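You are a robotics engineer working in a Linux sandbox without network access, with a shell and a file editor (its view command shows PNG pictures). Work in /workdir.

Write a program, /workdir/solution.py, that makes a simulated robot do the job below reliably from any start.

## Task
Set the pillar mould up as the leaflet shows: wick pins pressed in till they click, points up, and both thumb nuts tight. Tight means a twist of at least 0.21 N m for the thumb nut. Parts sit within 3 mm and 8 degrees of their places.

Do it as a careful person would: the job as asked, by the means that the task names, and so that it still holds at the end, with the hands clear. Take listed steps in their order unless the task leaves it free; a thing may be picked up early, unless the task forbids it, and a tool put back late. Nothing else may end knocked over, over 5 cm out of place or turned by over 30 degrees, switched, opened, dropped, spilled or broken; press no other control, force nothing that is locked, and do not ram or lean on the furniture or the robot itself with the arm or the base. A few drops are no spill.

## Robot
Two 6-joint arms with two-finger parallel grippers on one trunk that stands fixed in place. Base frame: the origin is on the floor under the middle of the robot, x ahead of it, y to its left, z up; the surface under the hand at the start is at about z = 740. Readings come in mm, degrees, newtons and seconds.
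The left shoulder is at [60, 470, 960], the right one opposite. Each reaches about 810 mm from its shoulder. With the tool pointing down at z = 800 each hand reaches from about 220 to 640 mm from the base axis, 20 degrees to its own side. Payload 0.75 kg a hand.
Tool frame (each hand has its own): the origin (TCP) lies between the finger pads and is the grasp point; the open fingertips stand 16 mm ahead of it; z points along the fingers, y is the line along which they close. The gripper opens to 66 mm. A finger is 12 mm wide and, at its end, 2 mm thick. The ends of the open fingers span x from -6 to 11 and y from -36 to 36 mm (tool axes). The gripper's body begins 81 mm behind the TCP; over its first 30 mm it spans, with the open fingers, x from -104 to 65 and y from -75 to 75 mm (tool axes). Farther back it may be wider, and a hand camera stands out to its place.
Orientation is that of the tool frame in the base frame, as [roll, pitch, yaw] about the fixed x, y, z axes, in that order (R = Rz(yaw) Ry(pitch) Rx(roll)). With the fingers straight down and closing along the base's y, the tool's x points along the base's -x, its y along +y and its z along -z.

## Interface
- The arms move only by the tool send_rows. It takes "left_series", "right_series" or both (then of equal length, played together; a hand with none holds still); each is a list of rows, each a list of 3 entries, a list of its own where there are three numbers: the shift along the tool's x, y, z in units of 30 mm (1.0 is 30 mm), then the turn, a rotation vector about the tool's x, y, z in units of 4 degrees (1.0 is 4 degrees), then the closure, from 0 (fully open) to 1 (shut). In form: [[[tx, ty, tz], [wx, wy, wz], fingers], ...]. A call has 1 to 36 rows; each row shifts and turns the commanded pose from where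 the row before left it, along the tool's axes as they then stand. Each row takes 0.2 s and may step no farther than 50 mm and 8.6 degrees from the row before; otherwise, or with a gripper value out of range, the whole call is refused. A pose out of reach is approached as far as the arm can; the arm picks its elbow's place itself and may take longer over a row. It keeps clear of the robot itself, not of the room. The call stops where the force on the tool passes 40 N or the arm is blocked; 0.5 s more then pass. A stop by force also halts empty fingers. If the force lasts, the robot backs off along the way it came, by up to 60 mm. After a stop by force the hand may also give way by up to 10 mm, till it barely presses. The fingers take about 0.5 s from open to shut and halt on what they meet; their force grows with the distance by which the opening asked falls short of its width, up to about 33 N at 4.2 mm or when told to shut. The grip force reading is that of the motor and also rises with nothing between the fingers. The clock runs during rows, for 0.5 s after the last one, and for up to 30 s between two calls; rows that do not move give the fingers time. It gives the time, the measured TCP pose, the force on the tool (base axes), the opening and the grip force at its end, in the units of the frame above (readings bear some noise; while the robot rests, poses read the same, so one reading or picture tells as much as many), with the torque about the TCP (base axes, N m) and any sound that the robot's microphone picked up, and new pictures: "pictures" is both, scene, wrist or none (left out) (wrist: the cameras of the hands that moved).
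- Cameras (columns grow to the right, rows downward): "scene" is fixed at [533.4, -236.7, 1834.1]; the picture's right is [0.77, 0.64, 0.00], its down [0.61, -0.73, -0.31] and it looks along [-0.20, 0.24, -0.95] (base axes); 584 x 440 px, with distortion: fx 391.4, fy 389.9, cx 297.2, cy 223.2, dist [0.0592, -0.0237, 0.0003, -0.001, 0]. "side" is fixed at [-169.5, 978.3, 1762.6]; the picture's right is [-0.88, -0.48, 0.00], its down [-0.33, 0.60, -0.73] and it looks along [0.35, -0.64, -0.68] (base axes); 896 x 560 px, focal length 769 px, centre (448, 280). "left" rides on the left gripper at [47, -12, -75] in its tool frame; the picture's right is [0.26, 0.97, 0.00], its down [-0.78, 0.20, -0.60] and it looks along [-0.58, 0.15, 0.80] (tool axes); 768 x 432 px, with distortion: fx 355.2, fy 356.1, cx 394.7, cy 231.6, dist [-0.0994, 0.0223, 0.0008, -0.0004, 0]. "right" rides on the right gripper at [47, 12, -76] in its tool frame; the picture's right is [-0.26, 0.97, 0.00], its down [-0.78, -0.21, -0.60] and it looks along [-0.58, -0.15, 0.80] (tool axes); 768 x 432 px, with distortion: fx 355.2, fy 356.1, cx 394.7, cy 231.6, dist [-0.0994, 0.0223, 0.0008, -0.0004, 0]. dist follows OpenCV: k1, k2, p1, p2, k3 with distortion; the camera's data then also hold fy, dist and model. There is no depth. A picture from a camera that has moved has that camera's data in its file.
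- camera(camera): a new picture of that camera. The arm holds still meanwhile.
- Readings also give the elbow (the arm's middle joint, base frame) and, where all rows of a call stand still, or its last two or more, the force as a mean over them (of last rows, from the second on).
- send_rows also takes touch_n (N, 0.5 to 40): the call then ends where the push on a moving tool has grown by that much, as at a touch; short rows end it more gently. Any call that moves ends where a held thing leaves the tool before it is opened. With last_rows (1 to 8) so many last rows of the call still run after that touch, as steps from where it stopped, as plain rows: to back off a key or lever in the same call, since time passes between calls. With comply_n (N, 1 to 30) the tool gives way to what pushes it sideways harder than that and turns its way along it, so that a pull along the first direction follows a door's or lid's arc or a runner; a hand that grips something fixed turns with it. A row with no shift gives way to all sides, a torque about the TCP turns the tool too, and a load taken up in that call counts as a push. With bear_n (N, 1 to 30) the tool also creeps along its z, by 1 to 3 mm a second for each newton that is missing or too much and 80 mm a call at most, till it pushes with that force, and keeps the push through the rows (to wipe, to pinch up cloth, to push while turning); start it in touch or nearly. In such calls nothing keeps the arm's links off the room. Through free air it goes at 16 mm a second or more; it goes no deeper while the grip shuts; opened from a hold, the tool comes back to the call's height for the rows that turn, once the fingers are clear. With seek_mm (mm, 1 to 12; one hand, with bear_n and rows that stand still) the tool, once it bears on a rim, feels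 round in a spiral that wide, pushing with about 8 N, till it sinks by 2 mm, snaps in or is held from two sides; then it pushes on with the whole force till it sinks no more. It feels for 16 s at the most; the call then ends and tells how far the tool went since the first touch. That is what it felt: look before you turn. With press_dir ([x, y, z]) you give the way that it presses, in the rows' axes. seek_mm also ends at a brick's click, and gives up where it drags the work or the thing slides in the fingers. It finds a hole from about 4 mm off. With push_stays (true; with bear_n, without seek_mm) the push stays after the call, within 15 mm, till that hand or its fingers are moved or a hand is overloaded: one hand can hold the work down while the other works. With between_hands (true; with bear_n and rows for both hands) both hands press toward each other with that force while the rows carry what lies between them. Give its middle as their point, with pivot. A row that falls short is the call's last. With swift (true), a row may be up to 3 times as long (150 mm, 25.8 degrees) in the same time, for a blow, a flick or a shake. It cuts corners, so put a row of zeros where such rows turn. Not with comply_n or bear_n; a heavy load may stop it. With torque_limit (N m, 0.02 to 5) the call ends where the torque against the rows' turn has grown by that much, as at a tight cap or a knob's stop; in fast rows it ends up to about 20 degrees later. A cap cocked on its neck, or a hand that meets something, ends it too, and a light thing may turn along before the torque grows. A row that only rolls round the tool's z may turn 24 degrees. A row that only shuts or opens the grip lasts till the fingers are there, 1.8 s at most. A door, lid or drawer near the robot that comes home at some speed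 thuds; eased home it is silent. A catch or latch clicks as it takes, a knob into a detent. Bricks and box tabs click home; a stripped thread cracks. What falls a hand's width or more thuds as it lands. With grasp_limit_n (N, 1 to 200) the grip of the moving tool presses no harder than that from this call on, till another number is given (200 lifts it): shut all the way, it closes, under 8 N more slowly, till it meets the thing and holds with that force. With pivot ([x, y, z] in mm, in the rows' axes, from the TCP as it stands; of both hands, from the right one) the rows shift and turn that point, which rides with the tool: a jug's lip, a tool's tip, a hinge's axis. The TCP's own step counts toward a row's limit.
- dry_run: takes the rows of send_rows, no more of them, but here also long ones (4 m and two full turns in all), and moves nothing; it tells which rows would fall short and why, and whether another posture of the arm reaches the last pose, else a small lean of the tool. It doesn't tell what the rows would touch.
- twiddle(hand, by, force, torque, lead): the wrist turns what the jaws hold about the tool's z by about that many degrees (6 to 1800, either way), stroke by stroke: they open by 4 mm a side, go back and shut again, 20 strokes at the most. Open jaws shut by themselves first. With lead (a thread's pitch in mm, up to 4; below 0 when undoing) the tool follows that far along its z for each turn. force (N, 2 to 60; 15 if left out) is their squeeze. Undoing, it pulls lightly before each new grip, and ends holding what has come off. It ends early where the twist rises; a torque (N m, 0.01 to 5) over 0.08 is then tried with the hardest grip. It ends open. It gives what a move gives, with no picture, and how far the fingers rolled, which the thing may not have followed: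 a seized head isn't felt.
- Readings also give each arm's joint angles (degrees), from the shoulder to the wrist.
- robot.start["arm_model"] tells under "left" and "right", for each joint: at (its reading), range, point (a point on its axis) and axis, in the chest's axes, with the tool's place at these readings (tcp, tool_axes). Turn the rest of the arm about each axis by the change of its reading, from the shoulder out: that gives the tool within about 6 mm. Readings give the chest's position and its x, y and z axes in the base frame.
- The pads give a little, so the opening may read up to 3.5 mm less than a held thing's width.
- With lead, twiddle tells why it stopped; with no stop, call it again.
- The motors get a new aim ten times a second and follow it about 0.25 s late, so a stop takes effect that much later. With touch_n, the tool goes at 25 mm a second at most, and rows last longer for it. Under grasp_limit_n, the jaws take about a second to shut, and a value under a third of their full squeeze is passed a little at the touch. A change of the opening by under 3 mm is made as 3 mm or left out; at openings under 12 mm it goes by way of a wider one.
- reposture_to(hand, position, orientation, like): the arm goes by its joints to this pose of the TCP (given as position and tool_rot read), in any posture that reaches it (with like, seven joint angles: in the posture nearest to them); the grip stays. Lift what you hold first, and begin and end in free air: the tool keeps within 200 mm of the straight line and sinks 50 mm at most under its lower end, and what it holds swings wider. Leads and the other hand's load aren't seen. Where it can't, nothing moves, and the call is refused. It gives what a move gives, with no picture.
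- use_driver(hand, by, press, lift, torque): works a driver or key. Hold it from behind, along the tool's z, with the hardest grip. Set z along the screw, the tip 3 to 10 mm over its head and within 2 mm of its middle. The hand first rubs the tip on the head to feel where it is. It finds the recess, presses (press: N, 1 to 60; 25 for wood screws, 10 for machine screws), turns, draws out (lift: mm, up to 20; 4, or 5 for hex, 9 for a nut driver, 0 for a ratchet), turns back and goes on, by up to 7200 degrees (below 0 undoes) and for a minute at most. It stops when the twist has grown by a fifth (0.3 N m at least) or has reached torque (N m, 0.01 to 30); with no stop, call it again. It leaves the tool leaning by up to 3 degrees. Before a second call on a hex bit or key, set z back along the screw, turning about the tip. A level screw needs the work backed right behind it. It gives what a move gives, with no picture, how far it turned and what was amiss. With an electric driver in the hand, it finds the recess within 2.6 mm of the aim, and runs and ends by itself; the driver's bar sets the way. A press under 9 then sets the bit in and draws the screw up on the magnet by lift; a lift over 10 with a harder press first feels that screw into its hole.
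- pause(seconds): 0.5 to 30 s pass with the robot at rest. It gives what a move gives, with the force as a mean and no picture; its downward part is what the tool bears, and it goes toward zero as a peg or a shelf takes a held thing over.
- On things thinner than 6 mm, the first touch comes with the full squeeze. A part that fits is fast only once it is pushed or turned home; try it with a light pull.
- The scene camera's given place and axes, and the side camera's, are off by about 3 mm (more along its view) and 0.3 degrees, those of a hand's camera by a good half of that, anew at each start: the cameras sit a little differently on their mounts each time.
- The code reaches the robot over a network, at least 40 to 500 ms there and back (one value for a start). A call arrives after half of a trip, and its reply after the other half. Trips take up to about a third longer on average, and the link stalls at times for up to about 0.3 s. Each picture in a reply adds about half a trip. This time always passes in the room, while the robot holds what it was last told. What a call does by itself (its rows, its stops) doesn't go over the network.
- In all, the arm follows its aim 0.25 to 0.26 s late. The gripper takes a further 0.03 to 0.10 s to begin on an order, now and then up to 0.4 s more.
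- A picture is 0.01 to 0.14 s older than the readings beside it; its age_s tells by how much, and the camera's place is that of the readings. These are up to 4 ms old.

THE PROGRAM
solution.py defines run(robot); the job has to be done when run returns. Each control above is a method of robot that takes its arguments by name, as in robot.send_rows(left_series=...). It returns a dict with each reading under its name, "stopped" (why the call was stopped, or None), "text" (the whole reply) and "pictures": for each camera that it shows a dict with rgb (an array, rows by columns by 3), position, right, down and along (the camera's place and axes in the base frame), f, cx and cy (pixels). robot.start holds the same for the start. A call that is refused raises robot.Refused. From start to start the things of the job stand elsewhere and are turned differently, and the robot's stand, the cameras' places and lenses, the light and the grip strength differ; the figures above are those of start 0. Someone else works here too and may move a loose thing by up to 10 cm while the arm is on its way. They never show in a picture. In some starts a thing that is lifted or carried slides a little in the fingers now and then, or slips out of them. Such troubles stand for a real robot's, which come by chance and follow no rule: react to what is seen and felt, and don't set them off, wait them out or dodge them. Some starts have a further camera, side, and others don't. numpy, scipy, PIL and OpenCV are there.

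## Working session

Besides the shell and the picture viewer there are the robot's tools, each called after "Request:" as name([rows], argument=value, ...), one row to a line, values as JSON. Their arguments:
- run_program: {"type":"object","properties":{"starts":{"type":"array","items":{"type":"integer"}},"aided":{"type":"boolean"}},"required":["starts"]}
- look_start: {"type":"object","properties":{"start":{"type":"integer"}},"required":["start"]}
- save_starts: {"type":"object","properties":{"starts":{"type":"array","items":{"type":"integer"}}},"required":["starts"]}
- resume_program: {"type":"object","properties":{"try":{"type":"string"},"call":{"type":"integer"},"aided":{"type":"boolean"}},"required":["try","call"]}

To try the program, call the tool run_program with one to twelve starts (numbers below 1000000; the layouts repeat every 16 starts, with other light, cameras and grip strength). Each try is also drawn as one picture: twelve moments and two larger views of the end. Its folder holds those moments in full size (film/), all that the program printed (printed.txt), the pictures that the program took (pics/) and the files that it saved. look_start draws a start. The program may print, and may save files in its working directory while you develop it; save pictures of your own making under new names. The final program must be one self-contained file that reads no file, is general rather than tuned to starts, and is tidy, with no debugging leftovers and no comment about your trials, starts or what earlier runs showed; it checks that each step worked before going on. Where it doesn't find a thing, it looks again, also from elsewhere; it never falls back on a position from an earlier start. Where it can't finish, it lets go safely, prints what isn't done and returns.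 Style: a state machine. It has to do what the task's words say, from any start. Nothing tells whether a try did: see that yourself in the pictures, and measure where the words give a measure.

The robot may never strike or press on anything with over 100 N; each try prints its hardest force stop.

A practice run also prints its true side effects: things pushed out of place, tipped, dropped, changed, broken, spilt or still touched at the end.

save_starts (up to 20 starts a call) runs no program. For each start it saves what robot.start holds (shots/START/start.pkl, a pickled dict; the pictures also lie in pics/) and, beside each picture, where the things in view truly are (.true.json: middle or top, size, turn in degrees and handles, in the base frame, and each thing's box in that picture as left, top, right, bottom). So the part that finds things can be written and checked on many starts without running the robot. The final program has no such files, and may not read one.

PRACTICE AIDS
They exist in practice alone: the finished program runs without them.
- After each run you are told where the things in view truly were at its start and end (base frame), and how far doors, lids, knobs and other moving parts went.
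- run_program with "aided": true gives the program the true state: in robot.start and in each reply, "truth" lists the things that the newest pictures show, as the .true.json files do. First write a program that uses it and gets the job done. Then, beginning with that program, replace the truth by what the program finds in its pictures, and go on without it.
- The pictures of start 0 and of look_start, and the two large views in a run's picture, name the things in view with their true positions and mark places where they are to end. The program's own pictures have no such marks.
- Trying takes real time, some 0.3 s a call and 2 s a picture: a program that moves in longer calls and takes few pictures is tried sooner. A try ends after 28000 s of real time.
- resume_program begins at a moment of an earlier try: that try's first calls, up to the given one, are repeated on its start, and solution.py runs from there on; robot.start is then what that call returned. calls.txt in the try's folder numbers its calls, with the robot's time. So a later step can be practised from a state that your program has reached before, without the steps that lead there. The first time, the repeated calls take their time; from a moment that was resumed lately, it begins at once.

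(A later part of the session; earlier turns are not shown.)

```bash
cd /workdir && ls && wc -l src/*.py && cat dev/mock.py && cat dev/m.sh && cat build.py
```

```text
build.py
dev
pics
runs
shots
solution.py
src
start0
tmp
   171 src/00_head.py
   109 src/10_models.py
   175 src/20_vision.py
    41 src/25_held.py
   230 src/30_arm.py
   232 src/40_room.py
   101 src/45_survey.py
    89 src/47_fallen.py
    30 src/50_calibrate.py
   174 src/55_plan.py
   461 src/60_skills.py
   223 src/80_job.py
  2036 total
# offline run of the whole job with ideal skills: tests the planning only
from lib import *
import sol
class R:
    start=pickle.load(open('/workdir/shots/0/start.pkl','rb'))
    class Refused(Exception): pass
def follow(s,path,learn=True):
    for j in path:
        if np.any((j<JOINT_RANGE[:,0])|(j>JOINT_RANGE[:,1])): raise Trouble('range %s %s'%(sys._getframe(2).f_code.co_name,j.round()))
    s.joints=np.array(path[-1]); s.aim=s.joints.copy()
def grip(s,o): s.load=None; s.opening=o or 20
Arm.follow=follow; Arm.grip=grip; Arm.press=lambda s,*a:None; Arm.look=lambda s:None; Arm.holds=lambda s,w:setattr(s,'opening',w) or True
def roll(s,a,*x,**k): s.joints=s.joints+np.r_[np.zeros(5),s.mirror*a]; s.twist=0.5; return False
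Arm.roll=roll; Arm.settle=lambda s,g,*a,**k:follow(s,[s.solve(g)]); Arm.line_up=lambda *a:None
Hands.sight=lambda *a,**k:None; Hands.check_hold=lambda *a,**k:None; Hands.click=lambda *a:True; Room.refine=lambda *a:None; Hands.probe=lambda s,a,d:a.settle(d@inv(a.hold)) or 5
def sight(s,view,arm,th,**k):
    if 'pivot' in k: th.place=th.place@k['pivot']@pose(np.r_[rng.normal(0,2,2),0],rot_z(rng.normal(0,3)))@inv(k['pivot'])
    return True
Room.sight=sight
def survey(s):
    fill(s.room,[(n,x+rng.normal(0,2),y+rng.normal(0,2),z,a+rng.normal(0,1)) for n,x,y,z,a in LAYOUTS[N]]); s.base=s.room.of(BASE)[0]; s.room.bounds[0]=(EDGES[N],-550); s.room.bounds[1,1]=max(550,s.room.bounds[1,1])
    for a in s.hands.arms: a.offsets=rng.normal(0,1,6)*OFFSET_SPREAD*0.7; a.joints=a.solve(rest_pose(a)); out.append('v%d'%len(list(s.hands.viewpoints(a,s.base.position+(0,0,30)))))
    return State.CHOOSE
Job.survey=survey; Job.recover=lambda s:State.FINISH
ch=Job.choose
def choose(s):
    s.choices_left=min(s.choices_left,32)
    r=ch(s)
    if r is State.PULL: out.append('P%d/%d/%d'%s.next_pull)
    if r is State.PICK: out.append(s.move.arm.side[0].upper()+s.move.thing.model.name.replace('wick ','').replace('bridge ','').replace('thumb ','')[:3]+'%d'%round(np.degrees(np.arccos(-s.move.take[2,2])))+('' if s.site else '>%d,%d'%tuple(s.spot[:2,3])))
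    if r is State.TIGHTEN: out.append('T')
    return r
Job.choose=choose; sol.print=lambda *a:out.append('\n   !!'+' '.join(a)[:90] if 'is set up' not in a[0] else 'OK')
if __name__=='__main__':
  for n in map(int,sys.argv[1:]):
    N=n%16; rng=np.random.default_rng(n); out=[]; t0=time.time(); J=Job(R); J.run(); print(n,'%ds'%(time.time()-t0),*out,np.r_[J.base.position[:2],yaw_of(J.base.place)].round(),flush=True)
#!/bin/bash
# m.sh first last : mock runs on two processes
cd /workdir/dev; python3 mock.py $(seq $1 2 $2) > ../tmp/m1.txt 2>&1 & sleep 3; python3 mock.py $(seq $(($1+1)) 2 $2) > ../tmp/m2.txt 2>&1; wait; cat ../tmp/m1.txt ../tmp/m2.txt | grep -v "Not done" | sed 's/ v5 v5//; s/Lpin0 Lpin0 Lpin0/pins/; s/Lsqu0 Lrou0 Lhex0/tubes/' | cut -c1-330
import glob,sys
s=''.join(open(f).read() for f in sorted(glob.glob('/workdir/src/*.py')))
for f in sys.argv[1:]: s+='\n\n'+open('/workdir/dev/'+f+'.py').read()
open('/workdir/solution.py','w').write(s); compile(s,'solution.py','exec'); print(len(s.splitlines()),'lines')
```

```bash
cd /workdir && cat src/80_job.py
```

```text
# ---------------------------------------------------------------- the job

MOST_TROUBLES = 10


class State(enum.Enum):
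    SURVEY, CALIBRATE, SEARCH, CHOOSE, PULL, PICK, FIT, SET_DOWN, TIGHTEN, RECOVER, GIVE_UP, FINISH, DONE = range(13)


class Job:
    """The state machine. Each state is a method of the same name that returns the next state."""

    def __init__(self, robot):
        self.robot, self.hands, self.steps = robot, Hands(robot), leaflet_steps()
        self.room, self.base = self.hands.room, self.hands.room.base
        self.site = self.move = self.spot = self.next_pull = None
        self.choices_left, self.troubles, self.calibrated = 60, 0, False

    def run(self):
        state = State.SURVEY
        while state is not State.DONE:
            try:
                state = getattr(self, state.name.lower())()
            except (Trouble, self.robot.Refused) as trouble:
                print("%s: %s" % (state.name.lower(), trouble))
                self.troubles += 1
                after = {State.GIVE_UP: State.FINISH, State.FINISH: State.DONE}
                state = after.get(state, State.RECOVER if self.troubles < MOST_TROUBLES else State.GIVE_UP)

    def overview(self):
        """The arms stand elsewhere after each trouble, so that they do not hide a thing twice."""
        return self.hands.overview((0, 40, 80)[self.troubles % 3])

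    def survey(self):
        view, large = self.overview(), (self.room.leaflet, self.base, self.room.board, self.room.block)
        for thing in large:
            thing.put(None)
        for thing in large:
            places = leaflet_candidates(view) if thing.model is LEAFLET else Chart([view], self.room.things).candidates(thing.model, 0.45)
            if not places:
                raise Trouble("the %s was not found" % thing.model.name)
            thing.put(places[0])
        return State.CALIBRATE

    def calibrate(self):
        for arm in self.hands.arms:
            if not self.hands.calibrate(arm, self.base):
                raise Trouble("the %s camera did not find the base" % arm.side)
        self.calibrated = True
        for holder in (self.room.board, self.room.block):
            self.look_again(holder)
        return State.SEARCH

    def look_again(self, thing):
        if not self.hands.inspect(thing, self.hands.nearest_arms(thing.position)[0], radius=28, turns=range(-15, 16, 3)):
            thing.lose(thing.middle, thing.fallen or thing.model not in PATCHES)

    def search(self):
        if not all(thing.known for thing in self.room.inventory):
            view = self.overview()
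            for thing in self.room.inventory:
                if not thing.known:
                    (self.hands.hunt if thing.fallen else self.hands.search)(thing)
            if self.room.bounds is None:
                self.room.bounds = table_bounds(view, self.room.things)
        self.hands.views.clear()
        return State.CHOOSE

    def open_steps(self):
        """The open sites of the steps that are done at one stand of the base."""
        steps = [[site for site in step if not site.done] for step in self.steps]
        return list(filter(None, steps[:2])) or list(filter(None, steps[2:]))

    def choose(self):
        steps = self.open_steps()
        self.choices_left -= 1
        if not steps or self.choices_left < 0:
            return State.GIVE_UP if steps else State.FINISH
        if self.move and self.move.arm.load:
            return State.FIT if self.site else self.put_aside()
        self.move, planner = None, StandPlanner(self.room, self.hands.arms, steps)
        pulls, in_the_way = planner.search()
        track = planner.track(pulls)
        astray = [thing for thing in self.room.things if thing.fallen
                  and (lean_of(thing.place) > TOPPLED or beside_base(track[:1], thing.middle)[0] < 10)]
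        if self.plan_relay(astray, track):
            return State.PICK
        if in_the_way:
            return self.relay(in_the_way, track)
        if pulls:
            self.next_pull = pulls[0]
            return State.PULL
        sites = [site for site in steps[0] if planner.ease(track, site)[0]] or steps[0]
        if not sites[0].part:
            self.site = sites[0]
            return State.TIGHTEN
        for tilt, self.site in itertools.product(TILTS, sites):
            part, goal = self.site.part, self.base.place @ self.site.seat
            for thing, arm in itertools.product(self.room.spare(part), self.hands.arms):
                for self.move in self.hands.takes(arm, thing, [tilt] * (tilt <= part.tilt + 15)):
                    if self.hands.can_land(self.move, goal, part.hover(tilt)):
                        return State.PICK
        return self.relay([thing for site in sites for thing in self.room.spare(site.part) if thing.model is not PIN], track)

    def find_spot(self, thing, moves, track, lean=0):
        """Chooses a move and a spot for setting the thing down with some lean.

        The spot is off the base's track, and handy for the arm that is to fit the thing. A pin stands only in its hole.
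        """
        part = thing.model
        if part is PIN and not lean:
            choices, tilts = [self.room.block.place @ raised(thing.home, PIN_DROP)], TILTS
            moves = [move for move in moves if move.held[2, 3] < 55 and move.held[2, 2] < -0.4 or move.held[2, 2] < -0.8]
            fitter = self.hands.nearest_arms(self.room.block.position)[0]
        else:
            site = next(site for step in self.steps for site in step if site.part is part and not site.done)
            fitter = self.hands.nearest_arms(self.room.block.position if part is PIN else spots(track[-1:], [site.seat[:2, 3]])[0, 0])[0]
            choices, tilts = self.free_spots(thing, fitter, track, lean), (45, 50, 55) if lean else (0,)
        for spot, move in itertools.product(choices, moves):
            if self.hands.can_land(move, spot, 35) and any(self.hands.takes(fitter, thing, tilts, spot)):
                self.site, self.move, self.spot = None, move, spot
                return True
        return False

    def free_spots(self, thing, arm, track, lean):
        """Poses on the table that are in an arm's reach, the roomiest and nearest first."""
        part, rest = thing.model, thing.model.rest(lean)
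        floor = FloorMap(self.room, [other for other in self.room.things if not other.carrier and other is not thing])
        yaws = np.arange(0, 360, 30) if lean else np.arange(0, part.period, 30 if part is BAR else 15)
        stands = box(np.arange(200, 700, 40 if lean else 20), np.arange(-600, 601, 40 if lean else 20), yaws)
        outline = spots(stands, apply(rest, part.cloud)[::len(part.cloud) // 24, :2])
        space = np.min([floor(outline).min(1)] + [beside_base(stand[None], outline).min(1) for stand in track], axis=0)
        score = np.minimum(space, 60) - np.linalg.norm(stands[:, :2] - thing.middle[:2], axis=1) / 15
        usable = (space > 18) & within_reach(arm, stands[:, :2], TABLE + 130, spare=15)
        return [stand_pose(stand) @ rest for stand in stands[usable][np.argsort(-score[usable])][:300]]

    def plan_relay(self, things, track):
        """Plans to set one of the things down elsewhere: upright if that can be done, or else on its side."""
        for thing in things:
            toppled = lean_of(thing.place) > TOPPLED
            tilts = range(0, 150, 5) if toppled else (0, 10, 20, 30, 40, 50, 60, 65, 70)
            moves = [move for arm in self.hands.nearest_arms(thing.middle) for move in itertools.islice(self.hands.takes(arm, thing, tilts), 4)]
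            if self.find_spot(thing, moves, track) or toppled and 90 in thing.model.leans and self.find_spot(thing, moves, track, 90):
                return True
        return False

    def relay(self, things, track):
        if not self.plan_relay(things, track):
            raise Trouble("no way to go on was found")
        return State.PICK

    def put_aside(self):
        """Plans to set the load down, so that it can be taken afresh."""
        arm, thing = self.move.arm, self.move.thing
        if not any(self.find_spot(thing, [Move(arm, thing, None, inv(arm.hold))], stand_of(self.base), lean)
                   for lean in (0, 90) if lean in thing.model.leans):
            raise Trouble("there is no room for the %s" % thing.model.name)
        return State.SET_DOWN

    def pull(self):
        post, direction, length = self.next_pull
        if not any(self.hands.pull(self.base, post, direction, length * share) for share in (1, 0.7, 0.4)):
            raise Trouble("the base's post is out of reach")
        return State.CHOOSE

    def pick(self):
        if not self.hands.pick(self.move):
            return State.CHOOSE
        return State.FIT if self.site else State.SET_DOWN

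    def fit(self):
        if not self.hands.fit(self.move.arm, self.base, self.site.seat):
            return self.put_aside()
        self.site.done = True
        return State.CHOOSE

    def set_down(self):
        self.hands.set_down(self.move.arm, self.spot)
        return State.CHOOSE

    def tighten(self):
        nut = min((nut for nut in self.room.of(NUT) if nut.carrier is self.base), key=lambda nut: norm(nut.seat[:3, 3] - self.site.seat[:3, 3]))
        arms = [arm for arm in self.hands.nearest_arms(nut.position) if len(self.hands.free_roll(arm, nut)) > 8]
        if not arms:
            raise Trouble("no hand can turn the thumb nut")
        self.hands.tighten(arms[0], nut)
        self.site.done = True
        return State.CHOOSE

    def recover(self):
        """Lifts the hands clear, and looks again for the things that the step was about."""
        self.hands.views.clear()
        if not self.calibrated:
            return State.SURVEY
        for arm in self.hands.arms:
            self.hands.back_off(arm)
        thing = self.move and self.move.thing
        sought = [self.base] if not thing else [self.base, thing.carrier] if self.move.arm.load else [thing.carrier, thing]
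        for thing in filter(None, sought):
            if thing.known:
                self.look_again(thing)
        return State.SEARCH

    def give_up(self):
        """Puts a part that is still in a hand back where it was taken from."""
        for arm in self.hands.arms:
            self.hands.back_off(arm)
            if arm.load:
                self.hands.set_down(arm, arm.load.place)
        return State.FINISH

    def finish(self):
        left = [site.part.name if site.part else "tightening" for step in self.steps for site in step if not site.done]
        print("Not done: " + ", ".join(left) if left else "The mould is set up.")
        for arm in self.hands.arms:
            self.hands.park(arm)
        return State.DONE


def run(robot):
    Job(robot).run()
```

```bash
cd /workdir && cat src/60_skills.py
```

```text
# ---------------------------------------------------------------- picking, placing, pulling and tightening

TILTS = (0, 5, 10, 15, 20, 25, 30, 35, 40, 45)
LOOK_HEIGHT, NEAREST, FARTHEST, TOPPLED = 45.0, 200.0, 850.0, 35.0
TIGHT, TIGHT_ENOUGH = 0.40, 0.29


def rest_pose(arm, swing=0.0):
    return pose(arm.shoulder + 175 * heading(swing * arm.mirror) + (0, 0, 100), pointing(swing * arm.mirror))


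def pinch(height, yaw, tilt):
    """The tool's pose when the middle of its pads is at this height on the z axis."""
    axes = pointing(yaw, tilt)
    return pose(np.array([0, 0, height]) - axes @ (2, 0, 8), axes)


def jaw_gap(width):
    return min(width + 22, FULL_OPENING)


def lies_low(part, place):
    """Whether the fingertips have to go down to what a part rests on."""
    return part.grip < 20 or part is PIN and lean_of(place) > TOPPLED


def next_aim(middle, misses, leeway):
    """Where best to try for an opening that should be near middle, after misses at these places."""
    def catch(points):
        return 0.95 / (1 + (np.linalg.norm((points[:, None] - aims)[..., :2], axis=2) / leeway) ** 6)

    line = np.linspace(-3, 3, 25) * leeway
    aims = box(line, line, [0]) + middle
    odds = np.exp(-((aims - middle) ** 2).sum(1) / leeway ** 2) * (1 - catch(np.reshape(misses, (-1, 3)))).prod(0)
    return aims[(catch(aims) @ odds).argmax()]


class Move:
    """How an arm takes a thing, with the tool's poses in the thing's frame before the grip and after it."""

    def __init__(self, arm, thing, take, held):
        self.arm, self.thing, self.take, self.held = arm, thing, take, held


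class Hands:
    """What the two arms can do with the things in the room."""

    def __init__(self, robot):
        self.robot, self.room, self.views = robot, Room(), []
        self.arms = self.left, self.right = Arm(robot, "left"), Arm(robot, "right")

    def park(self, arm, swing=0.0):
        if norm(arm.tool[:3, 3] - rest_pose(arm, swing)[:3, 3]) > 60:
            self.room.travel(arm, rest_pose(arm, swing))

    def travel(self, arm, goal):
        self.park(self.left if arm is self.right else self.right)
        self.room.travel(arm, goal)

    def nearest_arms(self, point):
        return sorted(self.arms, key=lambda arm: norm(point[:2] - arm.shoulder[:2]))

    def best_spin(self, arm, thing, place, grasp, opening, lift, margin=2.0):
        """The best turn of a grasp round the thing at place that keeps the tool clear and in reach up to lift, or None."""
        options, jaws, part = [], fingers(opening), thing.model
        for yaw in np.arange(0, 360, part.period):
            tool = place @ pose(rotation=rot_z(yaw)) @ grasp
            if abs(tool[2, 1]) < 0.14 and arm.reaches(tool, margin) and arm.reaches(raised(tool, lift), 0.75 * margin):
                space = min(self.room.clearance(arm, raised(tool, up), jaws, [thing]) for up in (11 * lies_low(part, place), lift / 2, lift))
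                if space > margin - 1:
                    options.append((60 / np.clip(space, 1, 20) + (arm.solve(tool)[5] / 70) ** 2, yaw))
        return pose(rotation=rot_z(min(options)[1])) if options else None

    def takes(self, arm, thing, tilts, place=None):
        """Ways to take a thing from a place, the most upright first.

        A far tube with flat sides may be taken short of its axis, and askew, so that it turns as the jaws shut.
        """
        part, place = thing.model, thing.resting if place is None else place
        yaw, shorts, skews = {90: (0, (0, 11), (0, 10, -10, 20, -20)), 60: (30, (0, 6), (0, 8, -8))}.get(part.period, (0, [0], [0]))
        heights = [part.grip - 8]
        if lean_of(place) > TOPPLED:
            yaw, shorts, skews, heights = 0, [0], [0], (32, 44, 60, 80, 20) if part is PIN else heights + [part.centre[2]]
        for tilt in tilts:
            for height, short, skew in itertools.product(heights, *((shorts, skews) if tilt > 40 else ([0], [0]))):
                take, held = (pose(-short * heading(yaw + extra)) @ pinch(height, yaw + extra, tilt) for extra in (skew, 0))
                spin = self.best_spin(arm, thing, place, take, jaw_gap(part.width), LOOK_HEIGHT)
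                if spin is not None:
                    yield Move(arm, thing, spin @ take, spin @ held)
                    break

    def can_land(self, move, goal, lift):
        return self.best_spin(move.arm, move.thing, goal, move.held, move.thing.model.width + 10, lift) is not None

    def landing(self, arm, goal, lift):
        """How to turn the load, as it now sits between the fingers, to bring it down to goal from lift above it."""
        return self.best_spin(arm, arm.load, goal, inv(arm.hold), arm.load.model.width + 8, lift, 0.2)

    def sight(self, arm, thing, view=None):
        if not self.room.sight(view or arm.look(), arm, thing):
            raise Trouble("the %s is not where it was" % thing.model.name)

    def viewpoints(self, arm, target):
        """Poses of the tool from which its camera looks at a point, each from another side."""
        for swing, tilts in ((0, (15, 30, 45)), (-40, (-10, 5, 20, 35)), (-85, (15, 0, 30)), (40, (20, 5, 35)), (85, (-10, 5, 20))):
            for share, tilt, distance in itertools.product((1, 0.8, 0.6, 0.4, 0.2), tilts, (300, 360, 430)):
                axes = pointing(bearing(target - arm.shoulder) + swing * share, tilt)
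                goal = pose(target - axes @ (unit((-0.4, -0.11 * arm.mirror, 0.9)) * distance + arm.mount[:3, 3]), axes)
                if (goal[2, 3] > TABLE + 125 and arm.reaches(goal, 3)
                        and self.room.clearance(arm, goal, fingers(FULL_OPENING), [arm.load], arm.cargo) > 45):
                    yield goal
                    break

    def inspect(self, thing, arm, **how):
        """Goes to see a thing whole, from elsewhere if need be. Tells whether it was found."""
        for goal in itertools.islice(self.viewpoints(arm, thing.position + (0, 0, 30)), 2):
            self.travel(arm, goal)
            self.views.append(arm.look())
            if self.room.sight(self.views[-1], arm, thing, share=thing.model.plainness, **how):
                return True
        return False

    def overview(self, swing=0.0):
        """A picture of the fixed camera, with the arms out of its way."""
        for arm in self.arms:
            self.park(arm, swing)
        self.views.append(View(self.robot.camera(camera="scene")["pictures"]["scene"], self.left.bulk() + self.right.bulk()))
        return self.views[-1]

    def search(self, thing):
        """Goes to the places where the recent views show something like the thing, till it is found."""
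        alike = [other for other in self.room.inventory if PATCHES.get(other.model) == PATCHES.get(thing.model) and not other.carrier]
        tried = []
        while not thing.known:
            places = [place for place in Chart(self.views, self.room.things).candidates(thing.model, 0.2)
                      if place[0, 3] > NEAREST and all(norm(place[:2, 3] - spot) > 25 for spot in tried)
                      and any(norm((place[:3, 3] - arm.shoulder)[:2]) < FARTHEST for arm in self.arms)]
            if not places or len(tried) > 6:
                thing.fallen = isinstance(thing.model, Part) and thing.last_seen is not None
                raise Trouble("the %s was not found" % thing.model.name)
            tried.append(places[0][:2, 3])
            arm = self.nearest_arms(tried[-1])[0]
            for goal in itertools.islice(self.viewpoints(arm, apply(places[0], (0, 0, 40))), 1):
                self.travel(arm, goal)
                self.views.append(arm.look())
                self.room.identify(self.views[-1], arm, alike, places[0])

    def hunt(self, thing):
        """Looks for a part from all sides: where it was last seen, and then round about."""
        for shift in [np.zeros(3), *ring(180, 0, 5)]:
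            target = np.r_[np.clip((thing.last_seen + shift)[:2], self.room.bounds[0] + 60, self.room.bounds[1] - 60), TABLE + 25]
            arm, views = self.nearest_arms(target)[0], []
            arm.grip(FULL_OPENING)
            for goal in self.viewpoints(arm, target):
                self.travel(arm, goal)
                views.append(arm.look())
            place = Hunt(self.room, arm, views, thing).find(target)
            if place is None:
                continue
            thing.lay(place)
            if thing.model is PIN and norm(thing.middle - apply(self.room.block.place @ thing.home, PIN.centre)) < 17:
                thing.put(thing.home, self.room.block)
            return
        raise Trouble("the %s was not found" % thing.model.name)

    def back_off(self, arm):
        """Lifts a hand clear of the work. It keeps hold of its load, and lets go of anything else."""
        if arm.tool[2, 3] < TABLE + 230:
            arm.press(arm.tool, 0)
            if not arm.load:
                arm.grip(max(arm.opening + 12 * (arm.closure == 1), 20))
            rises = [rise for rise in range(10, 130 if arm.load else 70, 10) if arm.reaches(raised(arm.tool, rise), 1)]
            arm.glide(raised(arm.tool, max(rises, default=0)), 6)

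    def check_hold(self, arm, view, backdrop=True):
        """Finds how the load sits between the fingers. A pin's swing shows only against a plain backdrop."""
        prior, pads = inv(arm.mount) @ arm.hold, inv(arm.hold) @ pose((2, 0, 10), rot((90, 0, 0)))
        if arm.load.model is PIN and arm.load.fallen:
            fit = fit_between_pads(view, prior, pads, PIN.marks, self.room.covers(view, arm, arm.load), 0.5, (0,))
        elif arm.load.model is PIN:
            fit = fit_held_pin(view, prior, pads, pin_end(view, prior, inv(view.place) @ self.room.base.place) if backdrop else None)
        else:
            for turns in (range(-12, 13, 3), range(-60, 61, 4)):
                fit = fit_between_pads(view, prior, pads, arm.load.model.marks, self.room.covers(view, arm, arm.load), 2, turns)
                if fit.good(0.7, 15):
                    break
        if fit.good(0.5, 15):
            arm.hold = arm.mount @ fit.pose
        return fit

    def pick(self, move):
        """Takes a thing up, unless it turns out to lie the other way round. Tells whether it did."""
        arm, thing, part = move.arm, move.thing, move.thing.model
        arm.grip(FULL_OPENING)
        self.travel(arm, raised(thing.resting @ move.take, LOOK_HEIGHT))
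        view = arm.look()
        if thing.carrier is self.room.block:
            self.sight(arm, thing.carrier, view)
        self.sight(arm, thing, view)
        if part is PIN and thing.fallen and not self.room.check_point(view, arm, thing):
            return False
        arm.closure = 1 - jaw_gap(part.width) / FULL_OPENING
        above = raised(thing.resting @ move.take, 28)
        arm.glide(above, 8)
        arm.settle(above, across=1.5, along=3)
        self.sight(arm, thing)
        goal, low = thing.place @ move.take, not thing.carrier and lies_low(part, thing.place)
        if low:
            arm.touch_down(goal, 15)
        if not low or arm.tool[2, 3] < goal[2, 3] - 6:
            arm.glide(raised(goal, 3), 6)
            arm.settle(goal, across=0.8, along=1.0)
        arm.grip(0)
        if not arm.holds(part.width):
            raise Trouble("the fingers missed the %s" % part.name)
        arm.load, arm.hold = thing, from_twist(twist_of(inv(arm.tool) @ goal) * (1, 0, 1, 0, 1, 0)) @ inv(move.held)
        arm.glide(pose((Z_AXIS if thing.fallen else thing.place[:3, 2]) * part.lift) @ arm.tool, 5)
        return True

    def let_go(self, arm, rise):
        arm.press(arm.tool, 0)
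        arm.grip(arm.opening + 10.5)
        arm.glide(raised(arm.tool, rise), 8)

    def set_down(self, arm, spot):
        """Sets the load down on a spot, which may be the one on its holder. An upright pin goes into its hole."""
        thing = arm.load
        if thing.model is PIN and lean_of(spot) < TOPPLED:
            if not self.fit(arm, self.room.block, raised(thing.home, PIN_DROP)):
                raise Trouble("the wick pin did not go back into the block")
            return thing.put(thing.home, self.room.block)
        spin, on_holder = self.landing(arm, spot, 35), thing.carrier and np.allclose(spot, thing.place)
        if spin is None:
            raise Trouble("the %s cannot be set down there" % thing.model.name)
        self.travel(arm, raised(spot @ spin, 35) @ inv(arm.hold))
        self.check_hold(arm, arm.look())
        if not arm.touch_down(spot @ spin @ inv(arm.hold), 33 if on_holder else 15):
            raise Trouble("something is in the way of the %s" % thing.model.name)
        if not on_holder:
            thing.lay(pose((arm.tool @ arm.hold - spot)[:3, 3] * (1, 1, 0)) @ spot)
        self.let_go(arm, 35)
        self.sight(arm, thing)

    def hover(self, arm, holder, seat):
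        """Holds the load over its seat, or beside it where the seat would not show, and finds both.

        Gives the seat, turned to suit the arm, or None if no turn does.
        """
        part, spin, goal = arm.load.model, None, None
        asides = [(26, 0, -34)] if holder.model is BLOCK else [(0, aside * arm.mirror, 0) for aside in (36, -36) if part is BAR]
        for _ in range(5):
            lift, last = part.hover(-np.degrees(np.arcsin(arm.hold[0, 2]))), goal
            if spin is None or not arm.reaches(raised(holder.place @ seat @ spin, lift) @ inv(arm.hold)):
                spin = self.landing(arm, holder.place @ seat, lift)
            if spin is None:
                return None
            goal = raised(holder.place @ seat @ spin, lift) @ inv(arm.hold)
            goal = next(filter(arm.reaches, (goal @ pose(aside) for aside in asides)), goal)
            if last is not None and norm(((goal - arm.tool) @ arm.hold)[:3, 3] * (1, 1, 0.5)) < (3 if part is PIN else 6):
                break
            self.travel(arm, goal)
            arm.settle(goal, arm.hold[:3, 3], 2, 3)
            view = arm.look()
            if not self.room.sight(view, arm, holder) and part not in TUBES.values():
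                raise Trouble("the %s is not where it was" % holder.model.name)
            if part in (WASHER, NUT):
                self.room.refine(view, arm, holder, [STUDS[int(seat[0, 3] > 0)]], (0.7, 0.7, 0.2, 0.02, 0.02, 0.1))
            self.check_hold(arm, view)
        return seat @ spin

    def draw_near(self, arm, base, seat):
        """Lowers the load from a high hover, and looks again. Tells whether it has kept its place between the fingers."""
        hold = arm.hold
        arm.glide(raised(base.place @ seat, arm.load.model.entry + 16) @ inv(hold), 6)
        view = arm.look()
        self.check_hold(arm, view, backdrop=False)
        self.room.refine(view, arm, base, BASE.marks, (0.7, 0.7, 0.3, 0.05, 0.05, 0.2))
        if norm(arm.hold[:3, 3] - hold[:3, 3]) < 1.5:
            arm.hold = hold
        return arm.hold is hold

    def probe(self, arm, door):
        """Lowers the load's foot gently through door. Tells how far it got below it."""
        part, foot, goal, level = arm.load.model, arm.hold[:3, 3], door @ inv(arm.hold), door[2, 3]
        arm.clicked = False
        arm.glide(arm.swung(goal, foot, level + 9), 3)
        for floor, across, heights in ((6, part.leeway / 3, [4.5]), (3, part.leeway / 2, [0.5, -3])):
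            arm.line_up(goal, foot, level + floor, across, across / 2 if part is BAR else 0.8)
            depth = level - arm.swing(foot, *(level + height for height in heights))
        return depth if depth > 4.5 else level - arm.swing(foot, level - 5.5, level - 7.5)

    def sink(self, arm, door):
        """Lowers the load from door to its seat, and looks whether it is there."""
        part = arm.load.model
        home = at_height(arm.tool, (door @ inv(arm.hold))[2, 3] - part.entry)
        arm.glide(raised(home, 2 if part is WASHER else 0), 3, False)
        self.check_hold(arm, arm.look())
        miss = (inv(door) @ arm.tool @ arm.hold)[:3, 3]
        return norm(miss[:2]) < 6 and miss[2] + part.entry < (13 if part is WASHER else 6.5)

    def click(self, arm, door):
        """Presses a pin home. It is pressed hard only once it is in its bore, where it cannot swing away."""
        goal = door @ inv(arm.hold)
        for force, depth in ((1, 0.8), (2, 2), (3, 2.8), (4, 3.5), (6, 3.5), (8, 3.5), (10, 3.5), (12, 3.5)):
            if not arm.clicked and depth < goal[2, 3] - arm.tool[2, 3] < 21:
                arm.press(goal, force)
        return arm.clicked

    def fit(self, arm, holder, site):
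        """Sets the load on its site on the base or the block, and tells whether it went on.

        The camera judges distance worst, so the height at which a miss comes to rest corrects the aim along its ray.
        """
        part, misses, on_base = arm.load.model, [], holder.model is BASE
        for _ in range(9):
            seat = self.hover(arm, holder, site)
            if seat is None:
                return False
            above, ray = arm.tool, (arm.tool @ arm.mount - raised(holder.place @ seat, part.entry))[:3, 3]
            if on_base and part.hover(0) > 100 and not self.draw_near(arm, holder, seat) and part is PIN:
                continue
            seen = raised(holder.place @ seat, part.entry)
            rise = np.clip(0.7 * max((miss[2] for miss in misses[-3:]), default=0), -1.5, 1.5) * (part is not BAR)
            door = pose(next_aim(ray / ray[2] * rise, misses, part.leeway)) @ seen
            entered = self.probe(arm, door) > (0.5 if part.leeway > 2 else 4)
            misses.append((arm.tool @ arm.hold - seen)[:3, 3])
            if self.click(arm, door) if part is PIN and on_base else entered and self.sink(arm, door):
                arm.load.put(seat, holder)
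                self.let_go(arm, max(TABLE + POST_TOP + 25 - arm.tool[2, 3], 30))
                return True
            arm.glide(at_height(arm.tool, above[2, 3]), 6)
        return False

    def pull(self, base, post, direction, length):
        """Slides the base by one of its posts, with a pad behind the post where that can be done."""
        def path(height, yaw, tilt):
            return [stand_pose(pulled(stand_of(base), post, direction, part)[0]) @ pose((post, 0, 0)) @ pinch(height, yaw, tilt)
                    for part in np.linspace(0, length + 3, int(length / 7) + 2)]

        nuts = [nut for nut in self.room.of(NUT) if nut.carrier is base and abs(nut.seat[0, 3] - post) < 10]
        handles = [(nuts[0].seat[2, 3] + 9, NUT.width)] if nuts else [(78, 17.8), (129, 8)]
        options, force = [], unit(heading(direction) * (1, 0.4, 0))
        for arm, (height, width), tilt, yaw in itertools.product(self.arms, handles, (0, 15, 30, 45), range(0, 360, 15)):
            tools, rise = path(height, yaw, tilt), POST_TOP + 25 - height
            checks = [raised(tools[0], rise), raised(tools[-1], rise), tools[0], tools[len(tools) // 2], tools[-1]]
            if all(arm.reaches(tool, 2) for tool in checks) and np.ptp([arm.solve(tool)[5] for tool in checks]) < 150:
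                jaws, riders = fingers(width + 18), [thing for thing in self.room.things if base in (thing, thing.carrier)]
                space = min(self.room.clearance(arm, tools[0], jaws, [base] + nuts),
                            *(self.room.clearance(arm, tool, jaws, riders) - 10 for tool in checks))
                if space > 2:
                    cost = tilt / 20 + height / 50 + (arm.solve(checks[3])[5] / 110) ** 2 + 10 / min(space, 10)
                    options.append((cost + 5 * (force @ heading(yaw)) ** 2, arm, width, rise, (height, yaw, tilt)))
        if not options:
            return False
        _, arm, width, rise, grasp = min(options, key=lambda option: option[0])
        arm.grip(FULL_OPENING)
        self.travel(arm, raised(path(*grasp)[0], rise))
        self.sight(arm, base)
        tools, tool_base = path(*grasp), inv(path(*grasp)[0]) @ base.place
        arm.grip(width + 18)
        arm.settle(raised(tools[0], rise), across=2.5, along=5)
        arm.glide(raised(tools[0], 2), 8)
        arm.settle(tools[0], across=1.2, along=2)
        arm.grip(0)
        lag = lead = np.zeros(6)
        for leg in [tools[first:first + 5] for first in range(1, len(tools), 5)] + [tools[-1:] * 2]:
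            if not arm.holds(width) or norm(arm.jacobian(arm.joints)[:3] @ lag) > 50:
                break
            arm.follow(np.linspace(lead, lag, len(leg) + 1)[1:] + [arm.solve(tool) for tool in leg], False)
            lead, lag = lag, lag + 0.8 * (arm.solve(leg[-1]) - arm.joints)
            base.place = at_height(levelled(arm.tool @ tool_base), TABLE)
        arm.press(arm.tool, 0)
        arm.grip(width + 18)
        arm.glide(raised(arm.tool, rise), 8)
        arm.grip(FULL_OPENING)
        if not self.inspect(base, arm, radius=16, turns=range(-24, 25, 2), pivot=pose((post, 0, 0))):
            raise Trouble("the base is not where it was pulled to")
        return True

    def free_roll(self, arm, nut):
        """The longest run of tool poses round a nut that is in reach and clear, in the clockwise order."""
        tools = [levelled(nut.place) @ pose((0, 0, NUT.grip), pointing(yaw)) for yaw in range(0, 360, 10)]
        tools.sort(key=lambda tool: arm.mirror * arm.solve(tool)[5])
        riders = [thing for thing in self.room.things if nut.carrier in (thing, thing.carrier)]
        runs = itertools.groupby(tools, lambda tool: arm.reaches(raised(tool, 30), 1.5) and abs(arm.solve(tool)[5]) < 158
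                                 and self.room.clearance(arm, tool, [], riders) > 20)
        return max([list(run) for clear, run in runs if clear], key=len, default=[])

    def wring(self, arm, room):
        """Turns on in small steps, by room at most, till the twist is ample or the pads slip. Tells the greatest twist."""
        twists, most = [0, 0], 0
        for _ in range(int(min(room, 50) / 1.5)):
            arm.roll(1.5, 1)
            twists.append(arm.twist)
            most = max(most, np.mean(twists[-3:]))
            if most >= TIGHT or most >= max(TIGHT_ENOUGH, np.mean(twists[-3:]) + 0.05):
                break
        return most

    def tighten(self, arm, nut):
        """Screws a nut down, stroke by stroke, till it bears the wanted twist in two different grips.

        The fingers do not follow it all the way down, as they would then meet the bar.
        """
        tools = self.free_roll(arm, nut)
        stroke, axes = 10.0 * (len(tools) - 1), tools[0][:3, :3]
        arm.grip(FULL_OPENING)
        self.travel(arm, raised(tools[0], 30))
        view = arm.look()
        self.sight(arm, nut.carrier, view)
        self.sight(arm, nut, view)
        goal = pose(nut.position + (0, 0, NUT.grip + 1), axes)
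        arm.settle(raised(goal, 28), across=2.5, along=4)
        arm.grip(NUT.width + 14)
        arm.glide(raised(goal, 3), 6)
        arm.settle(goal)
        first, firm_grips = arm.joints[5], 0
        for _ in range(int(3600 / stroke) + 3):
            arm.grip(0)
            if not arm.holds(NUT.width):
                raise Trouble("the fingers missed the thumb nut")
            arm.press(arm.tool, 1)
            free = not firm_grips and arm.roll(stroke - 20, 10, torque_limit=0.15) and arm.twist < 0.15
            twist = 0 if free else self.wring(arm, stroke - arm.mirror * (arm.joints[5] - first))
            if free:
                arm.press(arm.tool, 0)
            arm.grip(NUT.width + 14)
            firm_grips = (firm_grips + 1) * (twist >= TIGHT_ENOUGH)
            if firm_grips == 2:
                arm.glide(raised(arm.tool, 35), 8)
                nut.put(at_height(nut.seat, NUT_HOME), nut.carrier)
                return
            if arm.tool[2, 3] < goal[2, 3] - 3.5:
                arm.settle(at_height(arm.tool, goal[2, 3] - 1.5), across=1.2)
            turned = arm.mirror * (arm.joints[5] - first)
            arm.roll(60 * (firm_grips and turned < 30) - turned, 23)
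        raise Trouble("the thumb nut did not get tight")

    def calibrate(self, arm, base):
        """Looks at the base from several sides, to learn how far the arm's readings are off."""
        mounts, sightings, rough = [], [], base.place
        for goal in list(self.viewpoints(arm, base.position + (0, 0, 30))):
            self.travel(arm, goal)
            view = arm.look()
            mounts += [fit.pose for fit in [fit_mount(view, arm.mount)] if fit.good()]
            if mounts:
                arm.mount = inv(pose(np.median(mounts, axis=0)[:3, 3], mounts[0][:3, :3]))
            covers, prior, fits = self.room.covers(view, arm, base), inv(arm.tool @ arm.mount) @ base.place, []
            for turn in (0,) if sightings else (0, 180):
                start = sweep(view, prior, BASE.marks[:3], covers, *((15, (0,)) if sightings else (60, turn + np.arange(-8, 9, 4))))
                fits.append(fit_outline(view, start, BASE.marks, covers, start, (30, 30, 10, 3, 3, 5), (20, 12, 7, 4, 2.5)))
            fit = max(fits, key=lambda fit: fit.only((0, 2)).share)
            if fit.good(0.75, 100) and fit.only((0, 2)).good(0.7):
                sightings.append((arm.joints, fit))
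                self.views += [view] * (len(sightings) > 2)
                if abs(wrap(yaw_of(view.place @ fit.pose) - yaw_of(rough))) > 90:
                    rough = rough @ pose(rotation=rot_z(180))
                arm.offsets, base.place = solve_offsets(arm, sightings, rough)
        return len(sightings) >= 3
```

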